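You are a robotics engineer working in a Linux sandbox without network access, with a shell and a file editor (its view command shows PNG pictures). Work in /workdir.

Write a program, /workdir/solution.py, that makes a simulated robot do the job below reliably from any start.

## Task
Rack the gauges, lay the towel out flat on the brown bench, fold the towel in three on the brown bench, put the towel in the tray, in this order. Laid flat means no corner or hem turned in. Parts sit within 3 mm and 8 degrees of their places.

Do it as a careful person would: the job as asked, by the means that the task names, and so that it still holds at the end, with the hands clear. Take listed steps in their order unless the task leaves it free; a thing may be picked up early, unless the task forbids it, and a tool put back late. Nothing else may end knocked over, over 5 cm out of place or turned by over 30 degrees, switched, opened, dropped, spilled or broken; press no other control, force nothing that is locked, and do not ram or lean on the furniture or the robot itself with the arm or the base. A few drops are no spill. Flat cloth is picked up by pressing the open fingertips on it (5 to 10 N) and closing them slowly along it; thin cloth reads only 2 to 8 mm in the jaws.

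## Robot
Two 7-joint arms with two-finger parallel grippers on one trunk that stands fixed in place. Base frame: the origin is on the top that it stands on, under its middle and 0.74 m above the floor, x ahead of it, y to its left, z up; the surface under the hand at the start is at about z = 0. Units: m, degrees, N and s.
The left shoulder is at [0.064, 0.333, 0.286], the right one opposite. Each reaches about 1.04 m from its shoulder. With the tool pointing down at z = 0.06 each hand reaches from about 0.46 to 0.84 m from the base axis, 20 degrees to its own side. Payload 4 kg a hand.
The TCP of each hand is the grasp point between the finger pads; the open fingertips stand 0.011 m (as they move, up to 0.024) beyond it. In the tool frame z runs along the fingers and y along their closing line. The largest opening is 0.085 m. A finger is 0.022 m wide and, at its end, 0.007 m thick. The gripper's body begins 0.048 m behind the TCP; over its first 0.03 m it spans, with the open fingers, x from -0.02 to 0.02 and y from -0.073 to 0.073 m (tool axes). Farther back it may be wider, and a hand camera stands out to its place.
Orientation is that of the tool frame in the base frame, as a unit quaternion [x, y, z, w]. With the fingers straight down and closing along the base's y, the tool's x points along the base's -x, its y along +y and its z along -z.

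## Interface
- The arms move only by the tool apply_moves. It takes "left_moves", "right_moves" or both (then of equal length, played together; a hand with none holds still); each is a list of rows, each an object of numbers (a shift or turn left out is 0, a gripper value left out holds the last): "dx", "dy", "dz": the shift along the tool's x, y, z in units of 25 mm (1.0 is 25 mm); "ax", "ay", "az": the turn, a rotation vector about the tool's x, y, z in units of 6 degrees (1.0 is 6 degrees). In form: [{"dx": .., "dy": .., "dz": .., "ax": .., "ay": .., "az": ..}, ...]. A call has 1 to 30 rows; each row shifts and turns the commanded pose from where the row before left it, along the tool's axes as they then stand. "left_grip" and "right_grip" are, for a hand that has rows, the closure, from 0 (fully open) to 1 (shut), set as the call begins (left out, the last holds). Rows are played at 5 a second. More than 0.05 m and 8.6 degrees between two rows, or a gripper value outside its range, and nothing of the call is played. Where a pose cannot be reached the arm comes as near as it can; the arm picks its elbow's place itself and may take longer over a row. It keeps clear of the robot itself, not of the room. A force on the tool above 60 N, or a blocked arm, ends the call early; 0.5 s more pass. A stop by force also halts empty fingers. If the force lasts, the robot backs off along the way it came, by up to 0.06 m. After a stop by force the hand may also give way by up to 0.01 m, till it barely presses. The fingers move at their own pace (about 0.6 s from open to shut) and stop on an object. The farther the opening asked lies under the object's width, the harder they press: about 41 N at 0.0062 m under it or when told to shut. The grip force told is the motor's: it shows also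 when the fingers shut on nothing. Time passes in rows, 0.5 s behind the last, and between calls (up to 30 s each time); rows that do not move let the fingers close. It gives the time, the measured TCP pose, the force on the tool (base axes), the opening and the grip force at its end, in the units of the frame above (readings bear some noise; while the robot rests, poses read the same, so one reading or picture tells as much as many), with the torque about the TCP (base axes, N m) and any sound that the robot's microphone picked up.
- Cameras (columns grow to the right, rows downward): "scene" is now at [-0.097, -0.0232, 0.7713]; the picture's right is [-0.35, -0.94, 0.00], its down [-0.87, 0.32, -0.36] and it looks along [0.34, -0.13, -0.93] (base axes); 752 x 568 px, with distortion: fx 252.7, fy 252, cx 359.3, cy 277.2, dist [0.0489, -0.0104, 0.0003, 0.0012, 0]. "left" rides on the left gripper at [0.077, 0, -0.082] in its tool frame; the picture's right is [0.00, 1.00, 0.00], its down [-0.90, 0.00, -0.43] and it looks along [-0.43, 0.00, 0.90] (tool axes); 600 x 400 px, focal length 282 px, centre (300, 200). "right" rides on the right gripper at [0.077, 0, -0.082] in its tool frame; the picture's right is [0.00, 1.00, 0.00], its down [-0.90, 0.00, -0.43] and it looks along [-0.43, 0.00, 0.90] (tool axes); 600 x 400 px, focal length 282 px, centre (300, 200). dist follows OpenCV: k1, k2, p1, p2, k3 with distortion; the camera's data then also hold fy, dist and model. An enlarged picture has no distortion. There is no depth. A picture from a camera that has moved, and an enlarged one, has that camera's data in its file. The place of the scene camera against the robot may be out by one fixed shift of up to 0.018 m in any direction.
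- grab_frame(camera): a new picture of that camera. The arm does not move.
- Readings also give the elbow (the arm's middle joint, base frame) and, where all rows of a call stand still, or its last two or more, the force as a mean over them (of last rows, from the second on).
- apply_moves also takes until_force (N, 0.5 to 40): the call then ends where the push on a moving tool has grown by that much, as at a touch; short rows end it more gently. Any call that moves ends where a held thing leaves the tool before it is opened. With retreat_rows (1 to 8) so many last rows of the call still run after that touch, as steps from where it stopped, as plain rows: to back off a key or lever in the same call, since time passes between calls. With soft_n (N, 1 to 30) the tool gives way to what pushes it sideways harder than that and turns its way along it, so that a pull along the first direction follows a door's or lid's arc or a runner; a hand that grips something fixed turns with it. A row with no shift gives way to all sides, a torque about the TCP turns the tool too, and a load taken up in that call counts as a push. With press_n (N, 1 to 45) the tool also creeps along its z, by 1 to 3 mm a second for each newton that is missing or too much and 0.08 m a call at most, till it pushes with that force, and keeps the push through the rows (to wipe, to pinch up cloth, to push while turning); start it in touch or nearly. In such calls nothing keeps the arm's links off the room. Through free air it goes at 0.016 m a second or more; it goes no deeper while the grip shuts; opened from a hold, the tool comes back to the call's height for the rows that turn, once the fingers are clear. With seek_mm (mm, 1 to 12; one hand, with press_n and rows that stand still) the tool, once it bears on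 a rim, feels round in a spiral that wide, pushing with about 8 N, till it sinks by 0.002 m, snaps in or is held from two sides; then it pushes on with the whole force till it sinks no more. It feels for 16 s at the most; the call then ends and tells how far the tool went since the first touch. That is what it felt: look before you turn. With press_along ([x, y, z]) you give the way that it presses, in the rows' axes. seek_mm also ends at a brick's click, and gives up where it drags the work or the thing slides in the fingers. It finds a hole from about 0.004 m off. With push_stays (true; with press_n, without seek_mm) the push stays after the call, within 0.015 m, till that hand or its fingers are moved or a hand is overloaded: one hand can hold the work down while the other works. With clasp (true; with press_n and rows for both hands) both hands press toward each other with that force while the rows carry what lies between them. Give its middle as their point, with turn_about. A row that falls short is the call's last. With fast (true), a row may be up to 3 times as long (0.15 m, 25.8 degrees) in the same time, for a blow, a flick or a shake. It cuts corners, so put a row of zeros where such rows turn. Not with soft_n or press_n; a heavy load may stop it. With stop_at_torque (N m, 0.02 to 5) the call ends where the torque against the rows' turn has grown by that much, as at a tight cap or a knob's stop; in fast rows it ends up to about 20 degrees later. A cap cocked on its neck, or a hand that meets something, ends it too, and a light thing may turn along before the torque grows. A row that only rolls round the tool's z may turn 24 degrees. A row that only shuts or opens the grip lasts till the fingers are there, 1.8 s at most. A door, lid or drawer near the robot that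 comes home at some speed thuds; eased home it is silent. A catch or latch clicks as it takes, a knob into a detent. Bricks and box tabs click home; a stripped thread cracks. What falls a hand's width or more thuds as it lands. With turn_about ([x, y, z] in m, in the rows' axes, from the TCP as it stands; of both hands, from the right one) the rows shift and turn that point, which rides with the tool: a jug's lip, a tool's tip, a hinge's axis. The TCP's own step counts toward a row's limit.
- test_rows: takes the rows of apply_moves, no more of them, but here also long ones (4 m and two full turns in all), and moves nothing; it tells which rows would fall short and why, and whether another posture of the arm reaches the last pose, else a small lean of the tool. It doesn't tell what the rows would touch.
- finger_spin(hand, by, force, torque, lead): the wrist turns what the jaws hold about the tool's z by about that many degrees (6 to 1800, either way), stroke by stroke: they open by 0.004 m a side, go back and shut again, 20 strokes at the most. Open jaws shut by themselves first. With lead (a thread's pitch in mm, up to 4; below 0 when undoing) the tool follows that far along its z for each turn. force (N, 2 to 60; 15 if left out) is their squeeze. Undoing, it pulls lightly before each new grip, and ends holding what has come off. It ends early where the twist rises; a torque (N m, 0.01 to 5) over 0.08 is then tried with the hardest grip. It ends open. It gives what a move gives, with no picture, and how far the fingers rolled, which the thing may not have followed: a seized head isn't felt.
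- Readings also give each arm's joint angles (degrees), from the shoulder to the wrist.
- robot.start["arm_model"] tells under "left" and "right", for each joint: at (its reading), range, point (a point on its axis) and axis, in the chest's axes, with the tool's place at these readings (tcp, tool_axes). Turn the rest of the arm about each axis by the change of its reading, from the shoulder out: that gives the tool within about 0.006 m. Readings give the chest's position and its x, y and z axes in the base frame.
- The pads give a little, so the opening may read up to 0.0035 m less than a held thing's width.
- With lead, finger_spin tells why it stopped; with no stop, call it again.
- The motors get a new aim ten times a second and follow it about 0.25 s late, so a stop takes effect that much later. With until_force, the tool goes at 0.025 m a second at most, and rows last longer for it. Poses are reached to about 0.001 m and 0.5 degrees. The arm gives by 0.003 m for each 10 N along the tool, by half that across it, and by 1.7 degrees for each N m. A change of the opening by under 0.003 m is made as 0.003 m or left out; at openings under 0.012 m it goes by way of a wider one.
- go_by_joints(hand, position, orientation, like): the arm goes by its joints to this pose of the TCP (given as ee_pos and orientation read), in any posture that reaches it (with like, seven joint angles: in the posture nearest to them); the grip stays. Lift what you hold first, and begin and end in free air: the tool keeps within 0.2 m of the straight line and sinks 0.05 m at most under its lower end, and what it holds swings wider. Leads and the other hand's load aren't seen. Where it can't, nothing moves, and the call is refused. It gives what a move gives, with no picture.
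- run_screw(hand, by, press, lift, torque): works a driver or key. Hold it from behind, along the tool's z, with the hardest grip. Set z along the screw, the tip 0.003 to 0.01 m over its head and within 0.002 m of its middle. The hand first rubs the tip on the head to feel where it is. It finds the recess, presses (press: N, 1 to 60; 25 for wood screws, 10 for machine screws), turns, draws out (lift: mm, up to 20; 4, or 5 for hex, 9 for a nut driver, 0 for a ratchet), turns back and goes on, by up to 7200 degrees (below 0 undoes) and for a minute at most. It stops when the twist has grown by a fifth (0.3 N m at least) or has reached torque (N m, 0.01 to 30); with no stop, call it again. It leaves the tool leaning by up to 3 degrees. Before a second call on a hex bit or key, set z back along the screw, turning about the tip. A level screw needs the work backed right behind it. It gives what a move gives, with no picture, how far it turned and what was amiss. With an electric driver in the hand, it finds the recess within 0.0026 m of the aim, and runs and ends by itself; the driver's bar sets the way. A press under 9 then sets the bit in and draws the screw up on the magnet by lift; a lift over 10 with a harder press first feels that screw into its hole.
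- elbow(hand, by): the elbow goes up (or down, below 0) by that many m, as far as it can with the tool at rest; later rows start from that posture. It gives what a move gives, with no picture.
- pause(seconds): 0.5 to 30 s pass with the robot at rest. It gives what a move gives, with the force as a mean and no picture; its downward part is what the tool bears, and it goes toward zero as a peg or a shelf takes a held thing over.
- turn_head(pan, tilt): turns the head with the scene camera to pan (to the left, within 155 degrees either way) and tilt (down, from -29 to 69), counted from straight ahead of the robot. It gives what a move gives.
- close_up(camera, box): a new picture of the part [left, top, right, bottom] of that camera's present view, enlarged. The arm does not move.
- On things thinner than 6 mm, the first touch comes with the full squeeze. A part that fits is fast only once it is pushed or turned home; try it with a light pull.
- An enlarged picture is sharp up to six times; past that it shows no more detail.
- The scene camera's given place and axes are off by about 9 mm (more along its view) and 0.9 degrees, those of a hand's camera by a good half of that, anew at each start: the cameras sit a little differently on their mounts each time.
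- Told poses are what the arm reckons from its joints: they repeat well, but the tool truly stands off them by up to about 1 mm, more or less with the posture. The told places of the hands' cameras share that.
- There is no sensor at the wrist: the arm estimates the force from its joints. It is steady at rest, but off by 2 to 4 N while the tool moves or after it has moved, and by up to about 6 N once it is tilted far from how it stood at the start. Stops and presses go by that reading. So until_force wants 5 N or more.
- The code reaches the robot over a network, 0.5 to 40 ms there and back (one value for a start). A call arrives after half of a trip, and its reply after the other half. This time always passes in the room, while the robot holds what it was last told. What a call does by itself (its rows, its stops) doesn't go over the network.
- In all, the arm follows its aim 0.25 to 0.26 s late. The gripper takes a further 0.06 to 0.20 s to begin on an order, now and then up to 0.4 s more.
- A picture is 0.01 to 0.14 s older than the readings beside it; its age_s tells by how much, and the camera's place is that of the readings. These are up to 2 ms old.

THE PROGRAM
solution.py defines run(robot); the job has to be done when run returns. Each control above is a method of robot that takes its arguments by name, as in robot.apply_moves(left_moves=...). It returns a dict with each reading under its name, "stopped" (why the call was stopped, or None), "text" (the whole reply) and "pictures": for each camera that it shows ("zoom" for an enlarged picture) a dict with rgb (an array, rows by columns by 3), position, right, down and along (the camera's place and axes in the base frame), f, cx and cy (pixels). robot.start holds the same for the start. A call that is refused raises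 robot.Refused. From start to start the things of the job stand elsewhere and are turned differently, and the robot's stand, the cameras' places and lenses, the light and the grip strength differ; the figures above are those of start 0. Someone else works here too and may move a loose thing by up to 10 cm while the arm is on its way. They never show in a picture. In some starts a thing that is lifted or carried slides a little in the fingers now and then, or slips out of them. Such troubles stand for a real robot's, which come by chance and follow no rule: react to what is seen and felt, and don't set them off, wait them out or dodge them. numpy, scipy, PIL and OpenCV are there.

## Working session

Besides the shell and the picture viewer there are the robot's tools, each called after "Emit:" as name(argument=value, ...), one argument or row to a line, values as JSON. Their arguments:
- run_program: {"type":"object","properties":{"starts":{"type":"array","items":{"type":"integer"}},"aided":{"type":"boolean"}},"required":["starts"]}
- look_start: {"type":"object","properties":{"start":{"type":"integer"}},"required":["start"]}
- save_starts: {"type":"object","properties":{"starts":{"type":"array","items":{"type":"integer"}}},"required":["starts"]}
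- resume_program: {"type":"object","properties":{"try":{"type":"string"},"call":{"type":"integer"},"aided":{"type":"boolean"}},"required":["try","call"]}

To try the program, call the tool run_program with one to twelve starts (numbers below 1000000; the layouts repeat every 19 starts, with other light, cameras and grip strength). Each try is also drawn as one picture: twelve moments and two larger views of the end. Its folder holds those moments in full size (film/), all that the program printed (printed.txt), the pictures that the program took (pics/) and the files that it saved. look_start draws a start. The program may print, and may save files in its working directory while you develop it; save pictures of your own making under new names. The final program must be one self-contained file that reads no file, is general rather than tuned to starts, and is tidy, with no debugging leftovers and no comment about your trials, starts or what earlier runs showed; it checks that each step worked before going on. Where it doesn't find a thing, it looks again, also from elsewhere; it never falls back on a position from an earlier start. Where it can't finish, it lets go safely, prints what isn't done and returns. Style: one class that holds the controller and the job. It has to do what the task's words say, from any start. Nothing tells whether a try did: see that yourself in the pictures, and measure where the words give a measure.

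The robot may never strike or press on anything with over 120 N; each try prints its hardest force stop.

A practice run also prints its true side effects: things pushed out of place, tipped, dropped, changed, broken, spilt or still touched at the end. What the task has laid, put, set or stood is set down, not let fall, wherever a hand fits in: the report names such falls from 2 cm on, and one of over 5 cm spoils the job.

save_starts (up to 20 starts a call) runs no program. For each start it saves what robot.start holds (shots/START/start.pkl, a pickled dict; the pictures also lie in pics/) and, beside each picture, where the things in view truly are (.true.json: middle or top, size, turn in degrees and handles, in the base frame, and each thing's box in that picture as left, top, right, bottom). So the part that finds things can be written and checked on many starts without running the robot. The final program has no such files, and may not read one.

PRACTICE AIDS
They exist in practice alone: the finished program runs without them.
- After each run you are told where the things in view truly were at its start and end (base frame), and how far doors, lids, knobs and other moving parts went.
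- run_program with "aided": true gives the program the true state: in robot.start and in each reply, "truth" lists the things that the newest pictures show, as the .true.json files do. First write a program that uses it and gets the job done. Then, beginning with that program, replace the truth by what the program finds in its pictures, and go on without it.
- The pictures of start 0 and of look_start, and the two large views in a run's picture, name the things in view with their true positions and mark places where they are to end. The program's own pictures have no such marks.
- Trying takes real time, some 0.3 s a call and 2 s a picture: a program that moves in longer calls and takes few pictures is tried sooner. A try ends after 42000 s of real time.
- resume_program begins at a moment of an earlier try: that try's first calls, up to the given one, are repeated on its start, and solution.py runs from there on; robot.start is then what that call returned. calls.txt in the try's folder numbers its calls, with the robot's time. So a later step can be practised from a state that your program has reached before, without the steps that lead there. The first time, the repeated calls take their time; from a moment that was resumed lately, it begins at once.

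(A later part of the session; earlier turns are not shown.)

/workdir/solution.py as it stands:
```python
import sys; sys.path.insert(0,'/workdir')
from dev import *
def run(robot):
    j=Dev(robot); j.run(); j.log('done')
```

```bash
cd /workdir && sed -n 62,100p final.py && grep -n "note\|traceback\|#" final.py && timeout 550 python3 t_mock.py 012/94 2>&1 | tail -30
```

```text
MAP = Record(origin=np.array([-0.55, -1.05]), shape=(800, 1050), cell=0.002)


class Job:
    """The controller of the two arms and the job that it does with them."""

    def __init__(self, robot):
        self.robot = robot
        self.state = dict(robot.start)
        self.random = np.random.default_rng(0)
        self.shoulder, self.aim, self.mount, self.focal = {}, {}, {}, {}
        for hand in HANDS:
            model = robot.start["arm_model"][hand]
            points = np.array(model["point"]) + self.state["chest position"]
            self.shoulder[hand] = np.r_[points[0, :2], points[1, 2]]
            self.upper_arm = np.linalg.norm(points[3] - points[1])
            self.forearm = np.linalg.norm(points[5] - points[3])
            self.hand_length = np.linalg.norm(np.subtract(model["tcp"], model["point"][5]))
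            self.aim[hand] = self.pose(hand)
        self.bench = self.room = self.rack = self.tray = None
        self.heap = np.zeros((0, 2))
        self.gauges = {}
        self.tries = dict.fromkeys(GAUGES, 0)
        self.held = None
        self.misses, self.refusals, self.askew = [], [], set()
        self.homes, self.layings, self.tray_home = [], {}, None
        self.last_holds, self.in_vain = np.full((1, 2), np.inf), []
        self.rest_swing = dict.fromkeys(HANDS, 0.0)
        self.free_air = [pose[0][:2] for hand in HANDS for pose in (self.aim[hand], self.rest_pose(hand))]

    @staticmethod
    def require(condition, reason):
        if not condition:
            raise RuntimeError(reason)

    # ------------------------------------------------------------------ geometry

    @staticmethod
    def unit(angle):
20:# The robot.
22:TIP = 0.024                 # the shut fingertips stand this far beyond the TCP
27:# The edges of an open finger pad that its camera sees: two ends (tool axes, y from the pad's face), and a weight.
35:# The things.
44:STRIPES = np.array([0.077, 0.097])      # how far from the two short hems the first white stripes begin
46:# Handling cloth.
47:PINCH, INSET = 0.044, 0.020     # the opening before a pinch, and how far inside the hems it is made
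48:WIDE_PINCH, BITE = 0.062, 0.025  # the same for the three layers of the folded towel
49:FOLDS = (2 / 3, 1.045)          # how far each end is carried, as a share of the length that the towel then has
50:RUN_UPS = {0.08: 0, 0.035: 2}   # how far a hanging towel's end may be dragged as it is laid, and the cost of that
53:# Ranges of hue (degrees), saturation and brightness (the bench's is 1) of the things' colours.
61:# The grid of the top views of the bench: its first cell, its shape and its cell size.
97:    # ------------------------------------------------------------------ geometry
149:    # ------------------------------------------------------------------ model of the arms
243:    # ------------------------------------------------------------------ moving
387:    # ------------------------------------------------------------------ cameras
568:    # ------------------------------------------------------------------ finding things
874:    # ------------------------------------------------------------------ racking the gauges
1205:    # ------------------------------------------------------------------ seeing the towel
1347:    # ------------------------------------------------------------------ planning moves with the towel
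1569:    # ------------------------------------------------------------------ moving the tray
1670:    # ------------------------------------------------------------------ handling the towel
1976:    # ------------------------------------------------------------------ the job
('fold', array([0.4352, 0.2769]), np.float64(0.1), [('left', 0), ('right', 0)])
('pinched', [(0.005, 30), (0.005, 30)])
('carried', [0.005, 0.005])
('folded?', 2, array([0.2958, 0.2822]), np.float64(0.018452251289845647), np.float64(0.0051623219057123524), np.float64(0.999))
('fold', array([0.2958, 0.2822]), np.float64(1.6), [('right', -22), ('left', 0)])
('pinched', [(0.005, 30), (0.005, 30)])
('carried', [0.005, 0.005])
('folded?', 1, array([0.1566, 0.287 ]), np.float64(0.009762127889307293), np.float64(0.006546524532660832), np.float64(0.999))
('tray options', 106, [(np.float64(4.0), array([0.3112, 0.3866])), (np.float64(4.0), array([0.3412, 0.3866])), (np.float64(4.5), array([0.3112, 0.4166]))])
('slide', 'left', array([[ 0.065, -0.09 ],
       [ 0.09 , -0.18 ]]), np.float64(0.0), array([0.2912, 0.4613, 0.0416]))
('tray', array([0., 0., 0.]), 0.5, np.float64(0.57))
('rim', 0.005, array([-0.5, -0.2, -1.4]))
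('slid', 0.005, array([-0.5, -0.2, -1.4]))
('stow', np.float64(1.2), [('right', 0), ('left', 0)])
('pinched', [(0.005, 30), (0.005, 30)])
('carried', [0.005, 0.005])
('racked?', 'red', array([0., 0., 0.]), np.float64(-0.0))
('racked?', 'white', array([ 0.0028, -0.0028,  0.    ]), np.float64(0.4))
('racked?', 'black', array([ 0.0019, -0.0018,  0.    ]), np.float64(0.52))
('racked?', 'blue', array([ 0., -0.,  0.]), np.float64(-0.0))
('racked?', 'green', array([-0.,  0.,  0.]), np.float64(-0.0))
('racked?', 'orange', array([ 0.0031, -0.0021,  0.    ]), np.float64(0.46))
('gauges done',)
('slide', 'left', array([[-0.025,  0.09 ],
       [-0.09 ,  0.18 ]]), np.float64(0.0), array([0.2475, 0.4921, 0.0416]))
('tray', array([0., 0., 0.]), 0.5, np.float64(0.57))
('rim', 0.005, array([-0.5, -0.2, -1.4]))
('slid', 0.005, array([-0.5, -0.2, -1.4]))
Done.
```

```bash
cd /workdir && cp final.py solution.py && rm -rf src_pre && cp -r src src_015
```

```text
(no output)
```

Emit:
run_program(
  starts=[200,201,202,203,204,205,206,207,208,209,210,211],
)

```text
start 200: the program ran to its end; ended at 717 s after 327 calls; force stops 0; side effects: none; picture: runs/015_start200/film.png
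truly, at the start (base frame, m): red plug gauge middle [0.184, -0.146, 0.03], turned -12.0 degrees; green plug gauge middle [0.285, -0.311, 0.03], turned 142.0 degrees; blue plug gauge middle [0.327, -0.215, 0.03], turned 98.0 degrees; white plug gauge middle [0.192, -0.402, 0.03], turned -92.0 degrees; orange plug gauge middle [0.182, -0.291, 0.03], turned 2.0 degrees; black plug gauge middle [0.266, -0.191, 0.03], turned 58.0 degrees; towel middle [0.307, 0.045, 0.02], its own corners [[0.261, -0.048, 0.003], [0.269, 0.055, 0.003], [0.264, 0.055, 0.056], [0.499, 0.032, 0.005]], 31% lying open; brown bench top [0.265, 0.131, 0.0], turned 45.0 degrees; tray top [0.56, 0.242, 0.004], turned 48.0 degrees; blue tray middle [0.56, 0.242, 0.018], turned 48.0 degrees
truly, at the end (base frame, m): red plug gauge middle [-0.013, -0.274, 0.036], turned 127.0 degrees; green plug gauge middle [0.018, -0.243, 0.036], turned 146.0 degrees; blue plug gauge middle [0.049, -0.212, 0.036], turned 60.0 degrees; white plug gauge middle [0.081, -0.181, 0.036], turned -62.0 degrees; orange plug gauge middle [0.114, -0.148, 0.036], turned -25.0 degrees; black plug gauge middle [0.149, -0.112, 0.036], turned 58.0 degrees; towel middle [0.555, 0.234, 0.014], its own corners [[0.414, 0.285, 0.029], [0.622, 0.111, 0.052], [0.69, 0.179, 0.014], [0.487, 0.363, 0.015]], 33% lying open; brown bench top [0.265, 0.131, 0.0], turned 45.0 degrees; tray top [0.561, 0.24, 0.004], turned 48.0 degrees; blue tray middle [0.561, 0.24, 0.018], turned 48.0 degrees
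Done.

start 201: the program ran to its end; ended at 847 s after 405 calls; force stops 0; side effects: none; picture: runs/015_start201/film.png
truly, at the start (base frame, m): red plug gauge middle [0.35, -0.354, 0.03], turned 178.0 degrees; green plug gauge middle [0.325, -0.487, 0.03], turned -65.0 degrees; blue plug gauge middle [0.423, 0.07, 0.03], turned 118.0 degrees; white plug gauge middle [0.406, -0.121, 0.03], turned -45.0 degrees; orange plug gauge middle [0.338, -0.07, 0.03], turned 29.0 degrees; black plug gauge middle [0.34, -0.233, 0.03], turned -149.0 degrees; towel middle [0.289, 0.17, 0.021], its own corners [[0.349, 0.084, 0.003], [0.253, 0.148, 0.003], [0.259, 0.143, 0.067], [0.407, 0.325, 0.003]], 31% lying open; brown bench top [0.145, 0.13, 0.0], turned 90.0 degrees; blue tray middle [0.189, 0.54, 0.018], turned 88.0 degrees
truly, at the end (base frame, m): red plug gauge middle [0.235, -0.353, 0.036], turned -1.0 degrees; green plug gauge middle [0.235, -0.31, 0.036], turned -64.0 degrees; blue plug gauge middle [0.235, -0.266, 0.036], turned 34.0 degrees; white plug gauge middle [0.235, -0.221, 0.036], turned -45.0 degrees; orange plug gauge middle [0.236, -0.174, 0.036], turned 3.0 degrees; black plug gauge middle [0.235, -0.122, 0.036], turned -173.0 degrees; towel middle [0.188, 0.542, 0.016], its own corners [[0.05, 0.599, 0.017], [0.323, 0.589, 0.028], [0.329, 0.485, 0.029], [0.06, 0.477, 0.046]], 32% lying open; brown bench top [0.145, 0.13, 0.0], turned 90.0 degrees; tray top [0.192, 0.546, 0.004], turned 88.0 degrees; blue tray middle [0.192, 0.546, 0.018], turned 88.0 degrees
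Done.

start 202: the program ran to its end; ended at 597 s after 285 calls; force stops 0; side effects: none; picture: runs/015_start202/film.png
truly, at the start (base frame, m): red plug gauge middle [0.351, -0.2, 0.03], turned 118.0 degrees; green plug gauge middle [0.361, 0.019, 0.03], turned 85.0 degrees; blue plug gauge middle [0.423, -0.241, 0.03], turned -61.0 degrees; white plug gauge middle [0.346, -0.063, 0.03], turned -7.0 degrees; orange plug gauge middle [0.381, -0.451, 0.03], turned 80.0 degrees; black plug gauge middle [0.37, -0.378, 0.03], turned 136.0 degrees; towel middle [0.275, 0.097, 0.023], its own corners [[0.32, 0.01, 0.003], [0.248, 0.082, 0.003], [0.237, 0.066, 0.073], [0.382, 0.249, 0.005]], 28% lying open; brown bench top [0.145, 0.13, 0.0], turned 90.0 degrees
truly, at the end (base frame, m): red plug gauge middle [0.235, -0.354, 0.036], turned 155.0 degrees; green plug gauge middle [0.234, -0.311, 0.036], turned 83.0 degrees; blue plug gauge middle [0.234, -0.266, 0.036], turned -60.0 degrees; white plug gauge middle [0.234, -0.221, 0.036], turned 1.0 degrees; orange plug gauge middle [0.235, -0.174, 0.036], turned 95.0 degrees; black plug gauge middle [0.235, -0.124, 0.036], turned 160.0 degrees; towel middle [0.195, 0.54, 0.014], its own corners [[0.331, 0.606, 0.019], [0.056, 0.595, 0.021], [0.063, 0.464, 0.011], [0.329, 0.471, 0.041]], 35% lying open; brown bench top [0.145, 0.13, 0.0], turned 90.0 degrees; tray top [0.192, 0.549, 0.004], turned 93.0 degrees; blue tray middle [0.192, 0.549, 0.018], turned 93.0 degrees
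Done.

start 203: the program ran to its end; ended at 584 s after 289 calls; force stops 0; side effects: none; picture: runs/015_start203/film.png
truly, at the start (base frame, m): red plug gauge middle [0.297, -0.39, 0.03], turned -58.0 degrees; green plug gauge middle [0.38, -0.317, 0.03], turned -123.0 degrees; blue plug gauge middle [0.373, -0.255, 0.03], turned 157.0 degrees; white plug gauge middle [0.43, 0.028, 0.03], turned 31.0 degrees; orange plug gauge middle [0.408, -0.116, 0.03], turned 66.0 degrees; black plug gauge middle [0.335, -0.18, 0.03], turned -91.0 degrees; towel middle [0.286, 0.184, 0.023], its own corners [[0.283, 0.088, 0.003], [0.222, 0.184, 0.004], [0.219, 0.19, 0.04], [0.456, 0.273, 0.003]], 28% lying open; brown bench top [0.145, 0.13, 0.0], turned 90.0 degrees
truly, at the end (base frame, m): red plug gauge middle [0.235, -0.353, 0.036], turned -133.0 degrees; green plug gauge middle [0.234, -0.311, 0.036], turned -144.0 degrees; blue plug gauge middle [0.234, -0.266, 0.036], turned 120.0 degrees; white plug gauge middle [0.234, -0.22, 0.036], turned -12.0 degrees; orange plug gauge middle [0.234, -0.174, 0.036], turned 43.0 degrees; black plug gauge middle [0.235, -0.123, 0.036], turned -121.0 degrees; towel middle [0.184, 0.561, 0.015], its own corners [[0.316, 0.608, 0.008], [0.052, 0.606, 0.013], [0.059, 0.469, 0.026], [0.326, 0.505, 0.023]], 36% lying open; brown bench top [0.145, 0.13, 0.0], turned 90.0 degrees; tray top [0.188, 0.573, 0.004], turned 95.0 degrees; blue tray middle [0.188, 0.573, 0.018], turned 95.0 degrees
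Done.

start 204: the program ran to its end; ended at 691 s after 332 calls; force stops 0; side effects: none; picture: runs/015_start204/film.png
truly, at the start (base frame, m): red plug gauge middle [0.362, -0.254, 0.03], turned 53.0 degrees; green plug gauge middle [0.428, -0.171, 0.03], turned -101.0 degrees; blue plug gauge middle [0.472, -0.119, 0.03], turned -62.0 degrees; white plug gauge middle [0.484, 0.045, 0.03], turned 163.0 degrees; orange plug gauge middle [0.389, -0.108, 0.03], turned -79.0 degrees; black plug gauge middle [0.429, -0.355, 0.03], turned -29.0 degrees; towel middle [0.223, 0.183, 0.02], its own corners [[0.279, 0.108, 0.003], [0.191, 0.164, 0.003], [0.142, 0.165, 0.027], [0.321, 0.347, 0.005]], 30% lying open; brown bench top [0.145, 0.13, 0.0], turned 90.0 degrees; blue tray middle [0.218, 0.555, 0.018], turned 94.0 degrees
truly, at the end (base frame, m): red plug gauge middle [0.235, -0.353, 0.036], turned 91.0 degrees; green plug gauge middle [0.235, -0.311, 0.036], turned -101.0 degrees; blue plug gauge middle [0.235, -0.267, 0.036], turned -62.0 degrees; white plug gauge middle [0.235, -0.222, 0.036], turned 163.0 degrees; orange plug gauge middle [0.235, -0.175, 0.036], turned -79.0 degrees; black plug gauge middle [0.235, -0.124, 0.036], turned -7.0 degrees; towel middle [0.21, 0.555, 0.014], its own corners [[0.348, 0.611, 0.016], [0.072, 0.594, 0.018], [0.082, 0.477, 0.019], [0.351, 0.492, 0.038]], 35% lying open; brown bench top [0.145, 0.13, 0.0], turned 90.0 degrees; tray top [0.216, 0.559, 0.004], turned 94.0 degrees; blue tray middle [0.216, 0.559, 0.018], turned 94.0 degrees
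Done.

start 205: the program ran to its end; ended at 544 s after 267 calls; force stops 0; side effects: none; picture: runs/015_start205/film.png
truly, at the start (base frame, m): red plug gauge middle [0.308, -0.12, 0.03], turned 48.0 degrees; green plug gauge middle [0.289, -0.277, 0.03], turned -129.0 degrees; blue plug gauge middle [0.392, -0.001, 0.03], turned -22.0 degrees; white plug gauge middle [0.418, -0.242, 0.03], turned 157.0 degrees; orange plug gauge middle [0.423, -0.058, 0.03], turned 137.0 degrees; black plug gauge middle [0.36, -0.128, 0.03], turned -157.0 degrees; towel middle [0.328, 0.138, 0.02], its own corners [[0.361, 0.034, 0.003], [0.279, 0.124, 0.003], [0.294, 0.122, 0.041], [0.483, 0.257, 0.003]], 32% lying open; brown bench top [0.145, 0.18, 0.0], turned 90.0 degrees; blue tray middle [0.191, 0.586, 0.018], turned 100.0 degrees
truly, at the end (base frame, m): red plug gauge middle [0.235, -0.303, 0.036], turned 48.0 degrees; green plug gauge middle [0.235, -0.261, 0.036], turned -122.0 degrees; blue plug gauge middle [0.235, -0.216, 0.036], turned -22.0 degrees; white plug gauge middle [0.235, -0.17, 0.036], turned 156.0 degrees; orange plug gauge middle [0.235, -0.123, 0.036], turned 100.0 degrees; black plug gauge middle [0.234, -0.073, 0.036], turned -179.0 degrees; towel middle [0.193, 0.586, 0.016], its own corners [[0.053, 0.615, 0.019], [0.317, 0.662, 0.018], [0.344, 0.547, 0.026], [0.08, 0.513, 0.007]], 32% lying open; brown bench top [0.145, 0.18, 0.0], turned 90.0 degrees; tray top [0.191, 0.592, 0.004], turned 100.0 degrees; blue tray middle [0.191, 0.592, 0.018], turned 100.0 degrees
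Done.

start 206: the program ran to its end; ended at 586 s after 284 calls; force stops 0; side effects: none; picture: runs/015_start206/film.png
truly, at the start (base frame, m): red plug gauge middle [0.147, 0.111, 0.03], turned 6.0 degrees; green plug gauge middle [0.157, 0.07, 0.03], turned 26.0 degrees; blue plug gauge middle [0.111, 0.167, 0.03], turned -157.0 degrees; white plug gauge middle [0.135, -0.07, 0.03], turned 100.0 degrees; orange plug gauge middle [0.043, 0.185, 0.03], turned -7.0 degrees; black plug gauge middle [0.188, -0.158, 0.03], turned 57.0 degrees; towel middle [0.24, -0.32, 0.02], its own corners [[0.182, -0.248, 0.003], [0.269, -0.302, 0.003], [0.283, -0.29, 0.064], [0.163, -0.456, 0.005]], 29% lying open; brown bench top [0.305, -0.28, 0.0], turned -90.0 degrees; blue tray middle [0.162, -0.574, 0.018], turned -109.0 degrees
truly, at the end (base frame, m): red plug gauge middle [0.215, 0.204, 0.036], turned -17.0 degrees; green plug gauge middle [0.215, 0.159, 0.036], turned 26.0 degrees; blue plug gauge middle [0.215, 0.116, 0.036], turned 165.0 degrees; white plug gauge middle [0.214, 0.071, 0.036], turned 123.0 degrees; orange plug gauge middle [0.215, 0.024, 0.036], turned -44.0 degrees; black plug gauge middle [0.214, -0.027, 0.036], turned 79.0 degrees; towel middle [0.168, -0.578, 0.015], its own corners [[0.316, -0.561, 0.039], [0.061, -0.472, 0.022], [0.023, -0.597, 0.014], [0.289, -0.665, 0.018]], 33% lying open; brown bench top [0.305, -0.28, 0.0], turned -90.0 degrees; tray top [0.16, -0.58, 0.004], turned -109.0 degrees; blue tray middle [0.16, -0.58, 0.018], turned -109.0 degrees
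Done.

start 207: the program ran to its end; ended at 594 s after 271 calls; force stops 0; side effects: none; picture: runs/015_start207/film.png
truly, at the start (base frame, m): red plug gauge middle [0.36, -0.235, 0.03], turned -120.0 degrees; green plug gauge middle [0.285, -0.272, 0.03], turned 146.0 degrees; blue plug gauge middle [0.436, -0.223, 0.03], turned 68.0 degrees; white plug gauge middle [0.367, -0.11, 0.03], turned -94.0 degrees; orange plug gauge middle [0.413, -0.289, 0.03], turned 91.0 degrees; black plug gauge middle [0.297, -0.378, 0.03], turned 65.0 degrees; towel middle [0.245, 0.239, 0.018], its own corners [[0.275, 0.134, 0.003], [0.2, 0.225, 0.003], [0.195, 0.241, 0.021], [0.403, 0.344, 0.003]], 33% lying open; brown bench top [0.145, 0.18, 0.0], turned 90.0 degrees; tray top [0.256, 0.587, 0.004], turned 93.0 degrees
truly, at the end (base frame, m): red plug gauge middle [0.235, -0.303, 0.036], turned -165.0 degrees; green plug gauge middle [0.235, -0.261, 0.036], turned 139.0 degrees; blue plug gauge middle [0.235, -0.216, 0.036], turned 62.0 degrees; white plug gauge middle [0.235, -0.171, 0.036], turned -132.0 degrees; orange plug gauge middle [0.235, -0.125, 0.036], turned 83.0 degrees; black plug gauge middle [0.235, -0.074, 0.036], turned 41.0 degrees; towel middle [0.256, 0.602, 0.014], its own corners [[0.112, 0.64, 0.019], [0.386, 0.662, 0.019], [0.4, 0.535, 0.015], [0.138, 0.501, 0.007]], 38% lying open; brown bench top [0.145, 0.18, 0.0], turned 90.0 degrees; tray top [0.255, 0.593, 0.004], turned 93.0 degrees; blue tray middle [0.255, 0.593, 0.018], turned 93.0 degrees
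Done.

start 208: the program ran to its end; ended at 492 s after 244 calls; force stops 0; side effects: gauge on the floor; picture: runs/015_start208/film.png
truly, at the start (base frame, m): red plug gauge middle [0.423, -0.31, 0.03], turned 166.0 degrees; green plug gauge middle [0.401, -0.131, 0.03], turned -20.0 degrees; blue plug gauge middle [0.35, -0.234, 0.03], turned -47.0 degrees; white plug gauge middle [0.422, -0.074, 0.03], turned 120.0 degrees; orange plug gauge middle [0.408, -0.214, 0.03], turned 26.0 degrees; black plug gauge middle [0.333, -0.076, 0.03], turned 82.0 degrees; towel middle [0.269, 0.126, 0.021], its own corners [[0.257, 0.029, 0.003], [0.202, 0.128, 0.004], [0.205, 0.133, 0.056], [0.436, 0.205, 0.003]], 29% lying open; brown bench top [0.145, 0.13, 0.0], turned 90.0 degrees; blue tray middle [0.22, 0.566, 0.018], turned 92.0 degrees
truly, at the end (base frame, m): red plug gauge middle [0.236, -0.353, 0.036], turned 54.0 degrees; green plug gauge middle [0.235, -0.311, 0.036], turned -20.0 degrees; blue plug gauge middle [0.235, -0.267, 0.036], turned -84.0 degrees; white plug gauge middle [0.236, -0.221, 0.036], turned 75.0 degrees; black plug gauge middle [0.236, -0.124, 0.036], turned 82.0 degrees; towel middle [0.269, 0.126, 0.021], its own corners [[0.257, 0.029, 0.003], [0.202, 0.128, 0.004], [0.205, 0.133, 0.056], [0.436, 0.205, 0.003]], 29% lying open; brown bench top [0.145, 0.13, 0.0], turned 90.0 degrees; tray top [0.22, 0.566, 0.004], turned 92.0 degrees; blue tray middle [0.22, 0.566, 0.018], turned 92.0 degrees
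Stopped: RuntimeError('not racked: orange')
Not done: rack the gauges; lay the towel flat, fold it and put it in the tray; check the rack

start 209: the program ran to its end; ended at 1319 s after 596 calls; force stops 0; side effects: none; picture: runs/015_start209/film.png
truly, at the start (base frame, m): red plug gauge middle [0.379, -0.543, 0.03], turned -62.0 degrees; green plug gauge middle [0.334, -0.491, 0.03], turned -141.0 degrees; blue plug gauge middle [0.299, -0.358, 0.03], turned 44.0 degrees; white plug gauge middle [0.323, -0.287, 0.03], turned -49.0 degrees; orange plug gauge middle [0.435, -0.533, 0.03], turned 52.0 degrees; black plug gauge middle [0.397, -0.422, 0.03], turned -169.0 degrees; towel middle [0.264, -0.088, 0.023], its own corners [[0.289, -0.18, 0.003], [0.206, -0.097, 0.003], [0.208, -0.097, 0.058], [0.407, 0.0, 0.049]], 27% lying open; brown bench top [0.145, -0.17, 0.0], turned 90.0 degrees; tray top [0.262, 0.112, 0.004], turned 82.0 degrees; blue tray middle [0.262, 0.112, 0.018], turned 82.0 degrees
truly, at the end (base frame, m): red plug gauge middle [0.235, -0.653, 0.036], turned -64.0 degrees; green plug gauge middle [0.235, -0.609, 0.036], turned 164.0 degrees; blue plug gauge middle [0.235, -0.566, 0.036], turned 45.0 degrees; white plug gauge middle [0.235, -0.52, 0.036], turned -42.0 degrees; orange plug gauge middle [0.235, -0.473, 0.036], turned -1.0 degrees; black plug gauge middle [0.236, -0.423, 0.036], turned 180.0 degrees; towel middle [0.291, -0.066, 0.011], its own corners [[0.175, 0.015, 0.008], [0.446, -0.019, 0.003], [0.434, -0.071, 0.021], [0.168, -0.017, 0.043]], 39% lying open; brown bench top [0.145, -0.17, 0.0], turned 90.0 degrees; tray top [0.262, 0.117, 0.004], turned 82.0 degrees; blue tray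 middle [0.262, 0.117, 0.018], turned 82.0 degrees
Stopped: RuntimeError("the towel doesn't come to lie flat")
Not done: lay the towel flat, fold it and put it in the tray; check the rack

start 210: the program ran to its end; ended at 587 s after 270 calls; force stops 0; side effects: none; picture: runs/015_start210/film.png
truly, at the start (base frame, m): red plug gauge middle [0.412, -0.246, 0.03], turned -120.0 degrees; green plug gauge middle [0.349, -0.336, 0.03], turned 67.0 degrees; blue plug gauge middle [0.318, -0.104, 0.03], turned -162.0 degrees; white plug gauge middle [0.472, -0.171, 0.03], turned -97.0 degrees; orange plug gauge middle [0.434, -0.394, 0.03], turned -122.0 degrees; black plug gauge middle [0.46, -0.009, 0.03], turned -155.0 degrees; towel middle [0.335, 0.159, 0.019], its own corners [[0.37, 0.056, 0.003], [0.289, 0.147, 0.003], [0.303, 0.153, 0.061], [0.491, 0.269, 0.005]], 33% lying open; brown bench top [0.145, 0.13, 0.0], turned 90.0 degrees
truly, at the end (base frame, m): red plug gauge middle [0.234, -0.353, 0.036], turned -120.0 degrees; green plug gauge middle [0.235, -0.311, 0.036], turned 75.0 degrees; blue plug gauge middle [0.235, -0.266, 0.036], turned 152.0 degrees; white plug gauge middle [0.235, -0.222, 0.036], turned -112.0 degrees; orange plug gauge middle [0.235, -0.175, 0.036], turned -39.0 degrees; black plug gauge middle [0.235, -0.124, 0.036], turned -178.0 degrees; towel middle [0.185, 0.552, 0.014], its own corners [[0.036, 0.6, 0.009], [0.309, 0.605, 0.018], [0.316, 0.469, 0.015], [0.047, 0.489, 0.007]], 37% lying open; brown bench top [0.145, 0.13, 0.0], turned 90.0 degrees; tray top [0.19, 0.557, 0.004], turned 81.0 degrees; blue tray middle [0.19, 0.557, 0.018], turned 81.0 degrees
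Done.

start 211: the program ran to its end; ended at 606 s after 286 calls; force stops 0; side effects: none; picture: runs/015_start211/film.png
truly, at the start (base frame, m): red plug gauge middle [0.306, -0.296, 0.03], turned 114.0 degrees; green plug gauge middle [0.39, -0.269, 0.03], turned 24.0 degrees; blue plug gauge middle [0.31, -0.245, 0.03], turned 163.0 degrees; white plug gauge middle [0.259, -0.009, 0.03], turned 86.0 degrees; orange plug gauge middle [0.361, -0.389, 0.03], turned 6.0 degrees; black plug gauge middle [0.394, -0.109, 0.03], turned 164.0 degrees; towel middle [0.219, 0.104, 0.019], its own corners [[0.246, 0.004, 0.003], [0.176, 0.091, 0.003], [0.189, 0.087, 0.054], [0.367, 0.226, 0.003]], 32% lying open; brown bench top [0.145, 0.13, 0.0], turned 90.0 degrees
truly, at the end (base frame, m): red plug gauge middle [0.235, -0.354, 0.036], turned 128.0 degrees; green plug gauge middle [0.235, -0.311, 0.036], turned 25.0 degrees; blue plug gauge middle [0.235, -0.266, 0.036], turned -174.0 degrees; white plug gauge middle [0.235, -0.221, 0.036], turned 94.0 degrees; orange plug gauge middle [0.235, -0.175, 0.036], turned 43.0 degrees; black plug gauge middle [0.235, -0.124, 0.036], turned 141.0 degrees; towel middle [0.206, 0.559, 0.015], its own corners [[0.32, 0.658, 0.017], [0.06, 0.569, 0.013], [0.105, 0.445, 0.017], [0.355, 0.539, 0.035]], 34% lying open; brown bench top [0.145, 0.13, 0.0], turned 90.0 degrees; tray top [0.204, 0.571, 0.004], turned 110.0 degrees; blue tray middle [0.204, 0.571, 0.018], turned 110.0 degrees
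Done.
```

```bash
cd /workdir && cmp solution.py final.py && echo same && ls runs/015_start208 runs/015_start208/film && ls runs/015_start208/pics | wc -l && ls runs/015_start209/pics | wc -l && head -5 runs/015_start208/calls.txt | cut -c1-300
```

```text
same
runs/015_start208:
calls.txt
film
film.png
pics
printed.txt
solution.py

runs/015_start208/film:
00_0s.png
01_29s.png
02_42s.png
03_68s.png
04_97s.png
05_130s.png
06_155s.png
07_195s.png
08_269s.png
09_338s.png
10_402s.png
11_492s.png
182
308
1 8.2 s go_by_joints
2 8.2 s grab_frame
3 16.4 s go_by_joints
4 16.5 s grab_frame
5 17.0 s grab_frame
```

View /workdir/runs/015_start208/film.png

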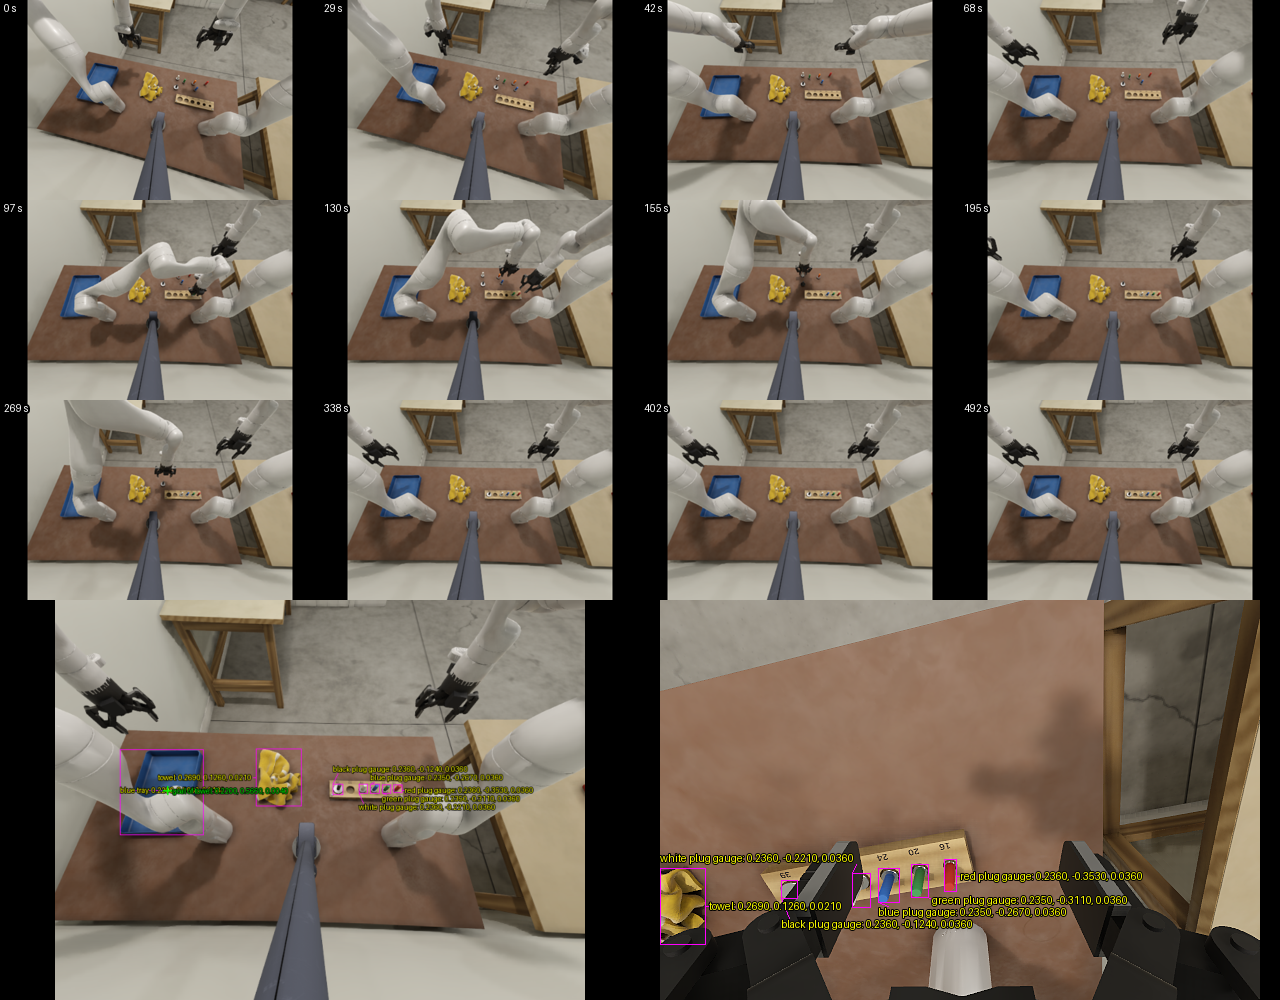

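View /workdir/runs/015_start209/film.png

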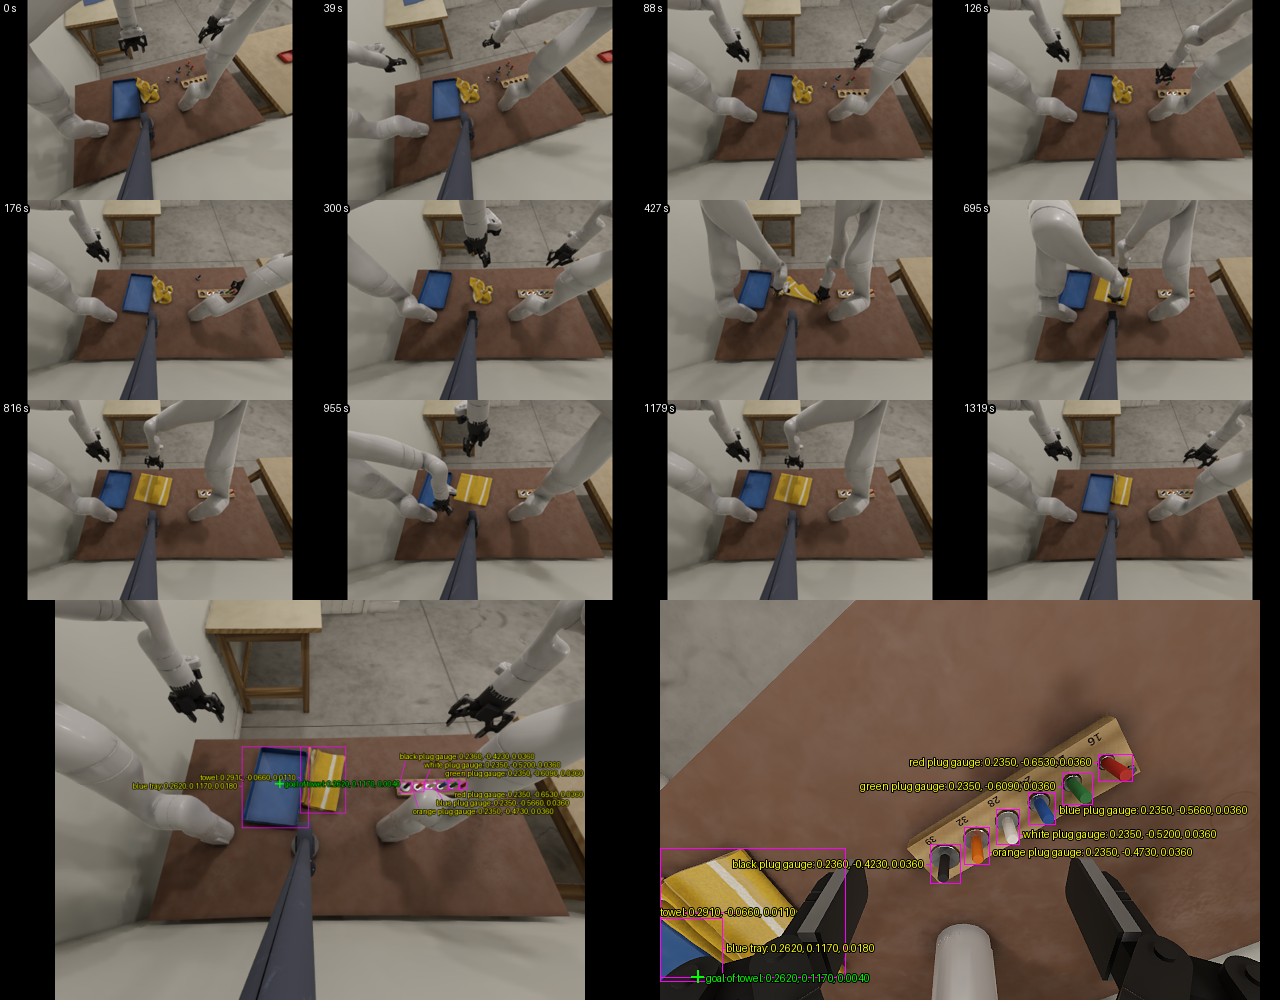

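```bash
cd /workdir && sed -n 60,135p runs/015_start208/calls.txt | tr '\n' ';' ; echo; ls runs/015_start208/pics | grep png | tr '\n' ' '; cat mont.py; cat t_seq.py; cat runs/015_start208/pics/020*.json
```

```text
60 125.0 s apply_moves;61 125.0 s close_up;62 130.2 s go_by_joints;63 132.1 s go_by_joints;64 133.0 s apply_moves;65 133.1 s grab_frame;66 133.2 s close_up;67 134.2 s apply_moves;68 136.8 s apply_moves;69 137.9 s apply_moves;70 139.8 s apply_moves;71 141.9 s go_by_joints;72 142.0 s close_up;73 143.1 s apply_moves;74 145.4 s apply_moves;75 146.4 s apply_moves;76 147.7 s apply_moves;77 147.8 s close_up;78 150.0 s go_by_joints;79 150.9 s apply_moves;80 151.0 s grab_frame;81 151.1 s close_up;82 152.0 s apply_moves;83 154.5 s apply_moves;84 155.7 s apply_moves;85 157.7 s apply_moves;86 159.5 s go_by_joints;87 159.5 s close_up;88 160.7 s apply_moves;89 163.0 s apply_moves;90 163.9 s apply_moves;91 165.2 s apply_moves;92 165.3 s close_up;93 167.2 s go_by_joints;94 168.2 s apply_moves;95 168.2 s grab_frame;96 168.4 s close_up;97 170.0 s apply_moves;98 172.6 s apply_moves;99 174.5 s apply_moves;100 175.6 s apply_moves;101 176.6 s apply_moves;102 178.2 s go_by_joints;103 178.3 s grab_frame;104 178.5 s close_up;105 180.0 s go_by_joints;106 180.0 s grab_frame;107 180.2 s close_up;108 181.8 s apply_moves;109 184.3 s apply_moves;110 186.2 s apply_moves;111 188.2 s apply_moves;112 189.5 s go_by_joints;113 194.9 s go_by_joints;114 196.2 s apply_moves;115 196.3 s grab_frame;116 201.4 s go_by_joints;117 201.5 s grab_frame;118 204.4 s go_by_joints;119 204.4 s grab_frame;120 206.9 s go_by_joints;121 210.3 s go_by_joints;122 211.5 s apply_moves;123 211.5 s grab_frame;124 214.5 s go_by_joints;125 214.5 s grab_frame;126 223.7 s go_by_joints;127 226.2 s go_by_joints;128 226.2 s grab_frame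;129 229.2 s go_by_joints;130 229.2 s grab_frame;131 232.2 s go_by_joints;132 232.2 s grab_frame;133 235.1 s go_by_joints;134 235.2 s grab_frame;135 240.7 s go_by_joints;
000_left.png 000_right.png 000_scene.png 003_left.png 006_right.png 007_left.png 008_right.png 011_left.png 014_right.png 017_left.png 020_right.png 022_scene.png 026_left.png 029_left.png 031_left.png 035_right.png 038_right.png 044_left.png 045_zoom.png 053_zoom.png 059_zoom.png 064_right.png 065_zoom.png 073_zoom.png 078_zoom.png 083_left.png 084_zoom.png 091_zoom.png 097_zoom.png 100_left.png 101_zoom.png 108_zoom.png 114_zoom.png 117_left.png 118_zoom.png 126_left.png 127_zoom.png 129_left.png 130_zoom.png 140_left.png 142_left.png 144_left.png 149_right.png 151_right.png 155_left.png 157_left.png 159_left.png 161_left.png 165_right.png 167_right.png 169_right.png 175_left.png 176_zoom.png 182_zoom.png 188_zoom.png 191_left.png 194_left.png 196_left.png 200_right.png 202_right.png 206_left.png 208_left.png 210_left.png 212_left.png 216_right.png 218_right.png 220_right.png 224_left.png 226_left.png 228_left.png 231_right.png 234_right.png 237_left.png 239_left.png 241_left.png 243_left.png 247_right.png 249_right.png 251_right.png 255_left.png 257_left.png 259_left.png 262_right.png 264_right.png 268_left.png 270_left.png 272_left.png 274_left.png 277_right.png 280_right.png 282_right.png import sys,cv2,numpy as np
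# mont.py out cols width files...
out=sys.argv[1]; cols=int(sys.argv[2]); w=int(sys.argv[3]); fs=sys.argv[4:]
ims=[]
for f in fs:
    im=cv2.imread(f)
    im=cv2.resize(im,(w,int(im.shape[0]*w/im.shape[1])),interpolation=cv2.INTER_AREA)
    cv2.putText(im,f.split('/')[-1][:-4],(4,14),0,0.45,(0,255,255),1)
    ims.append(im)
rows=[]
for i in range(0,len(ims),cols):
    r=ims[i:i+cols]; h=max(x.shape[0] for x in r)
    r=[np.pad(x,((0,h-x.shape[0]),(0,0),(0,0))) for x in r]
    while len(r)<cols: r.append(np.zeros_like(r[0]))
    rows.append(np.hstack(r))
cv2.imwrite(out,np.vstack(rows))
# t_seq.py size cols run/start[:v,v..] ...   top views at each 'towel' note, with true corners
from t_corner import *
import re,ast
def notes(run):
    L=open(f'runs/{run.replace("/","_start")}/log.txt').read().split('\n'); out=[]
    for i,l in enumerate(L):
        m=re.match(r'\[\d+s w\d+ c(\d+) v(\d+)\] towel .* (\d+)$',l)
        if m:
            tr=re.search(r'TRUE (\S+) \S+ (\[\[.*)',L[i+1])
            out.append((int(m[2]),int(m[3]),tr and (tr[1],np.array(ast.literal_eval(tr[2])))))
    return out
def load(run,v,n):
    fs=[f'runs/{run.replace("/","_start")}/v{k:03d}.pkl' for k in range(v-n+1,v+1)]
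    j,d=offline(fs[-1]); return j,[loadview(j,f) for f in fs]
if __name__=='__main__':
    size,cols=int(sys.argv[1]),int(sys.argv[2]); ims=[]
    for a in sys.argv[3:]:
        run,*sel=a.split(':'); N=notes(run)
        N=[x for x in N if str(x[0]) in sel[0].split(',')] if sel else N[1:]
        for v,n,tr in N:
            j,vs=load(run,v,n); c=j.heap.mean(0); R=0.29
            im=draw(j,vs,c,size=size,reach=R,txt=f'{run[4:]} v{v}'); sh=j.towel_shape(vs,c); c=sh.box.centre if sh else c
            if tr:
                for k,p in enumerate(tr[1]):
                    q=tuple(np.int32(size-1-(p[:2]-c+R)[::-1]/(2*R/size))); cv2.circle(im,q,4,(0,255,0),1); cv2.putText(im,'ABCD'[k],(q[0]+4,q[1]-3),0,.5,(0,255,0),2)
            ims.append(im)
    grid(ims,cols)
{"position": [0.4971, -0.3299, 0.3609], "right": [0.0009, -1.0, 0.004], "down": [-0.9864, -0.0016, -0.1643], "along": [0.1643, -0.0038, -0.9864], "f": 281.5, "cx": 300.0, "cy": 200.0, "age_s": 0.046}
```

```bash
cd /workdir && P=runs/015_start208/pics; python3 mont.py v/sheet.png 3 520 $P/100_left.png $P/114_zoom.png $P/117_left.png $P/118_zoom.png $P/126_left.png $P/127_zoom.png $P/129_left.png $P/130_zoom.png $P/140_left.png
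```

```text
(no output)
```

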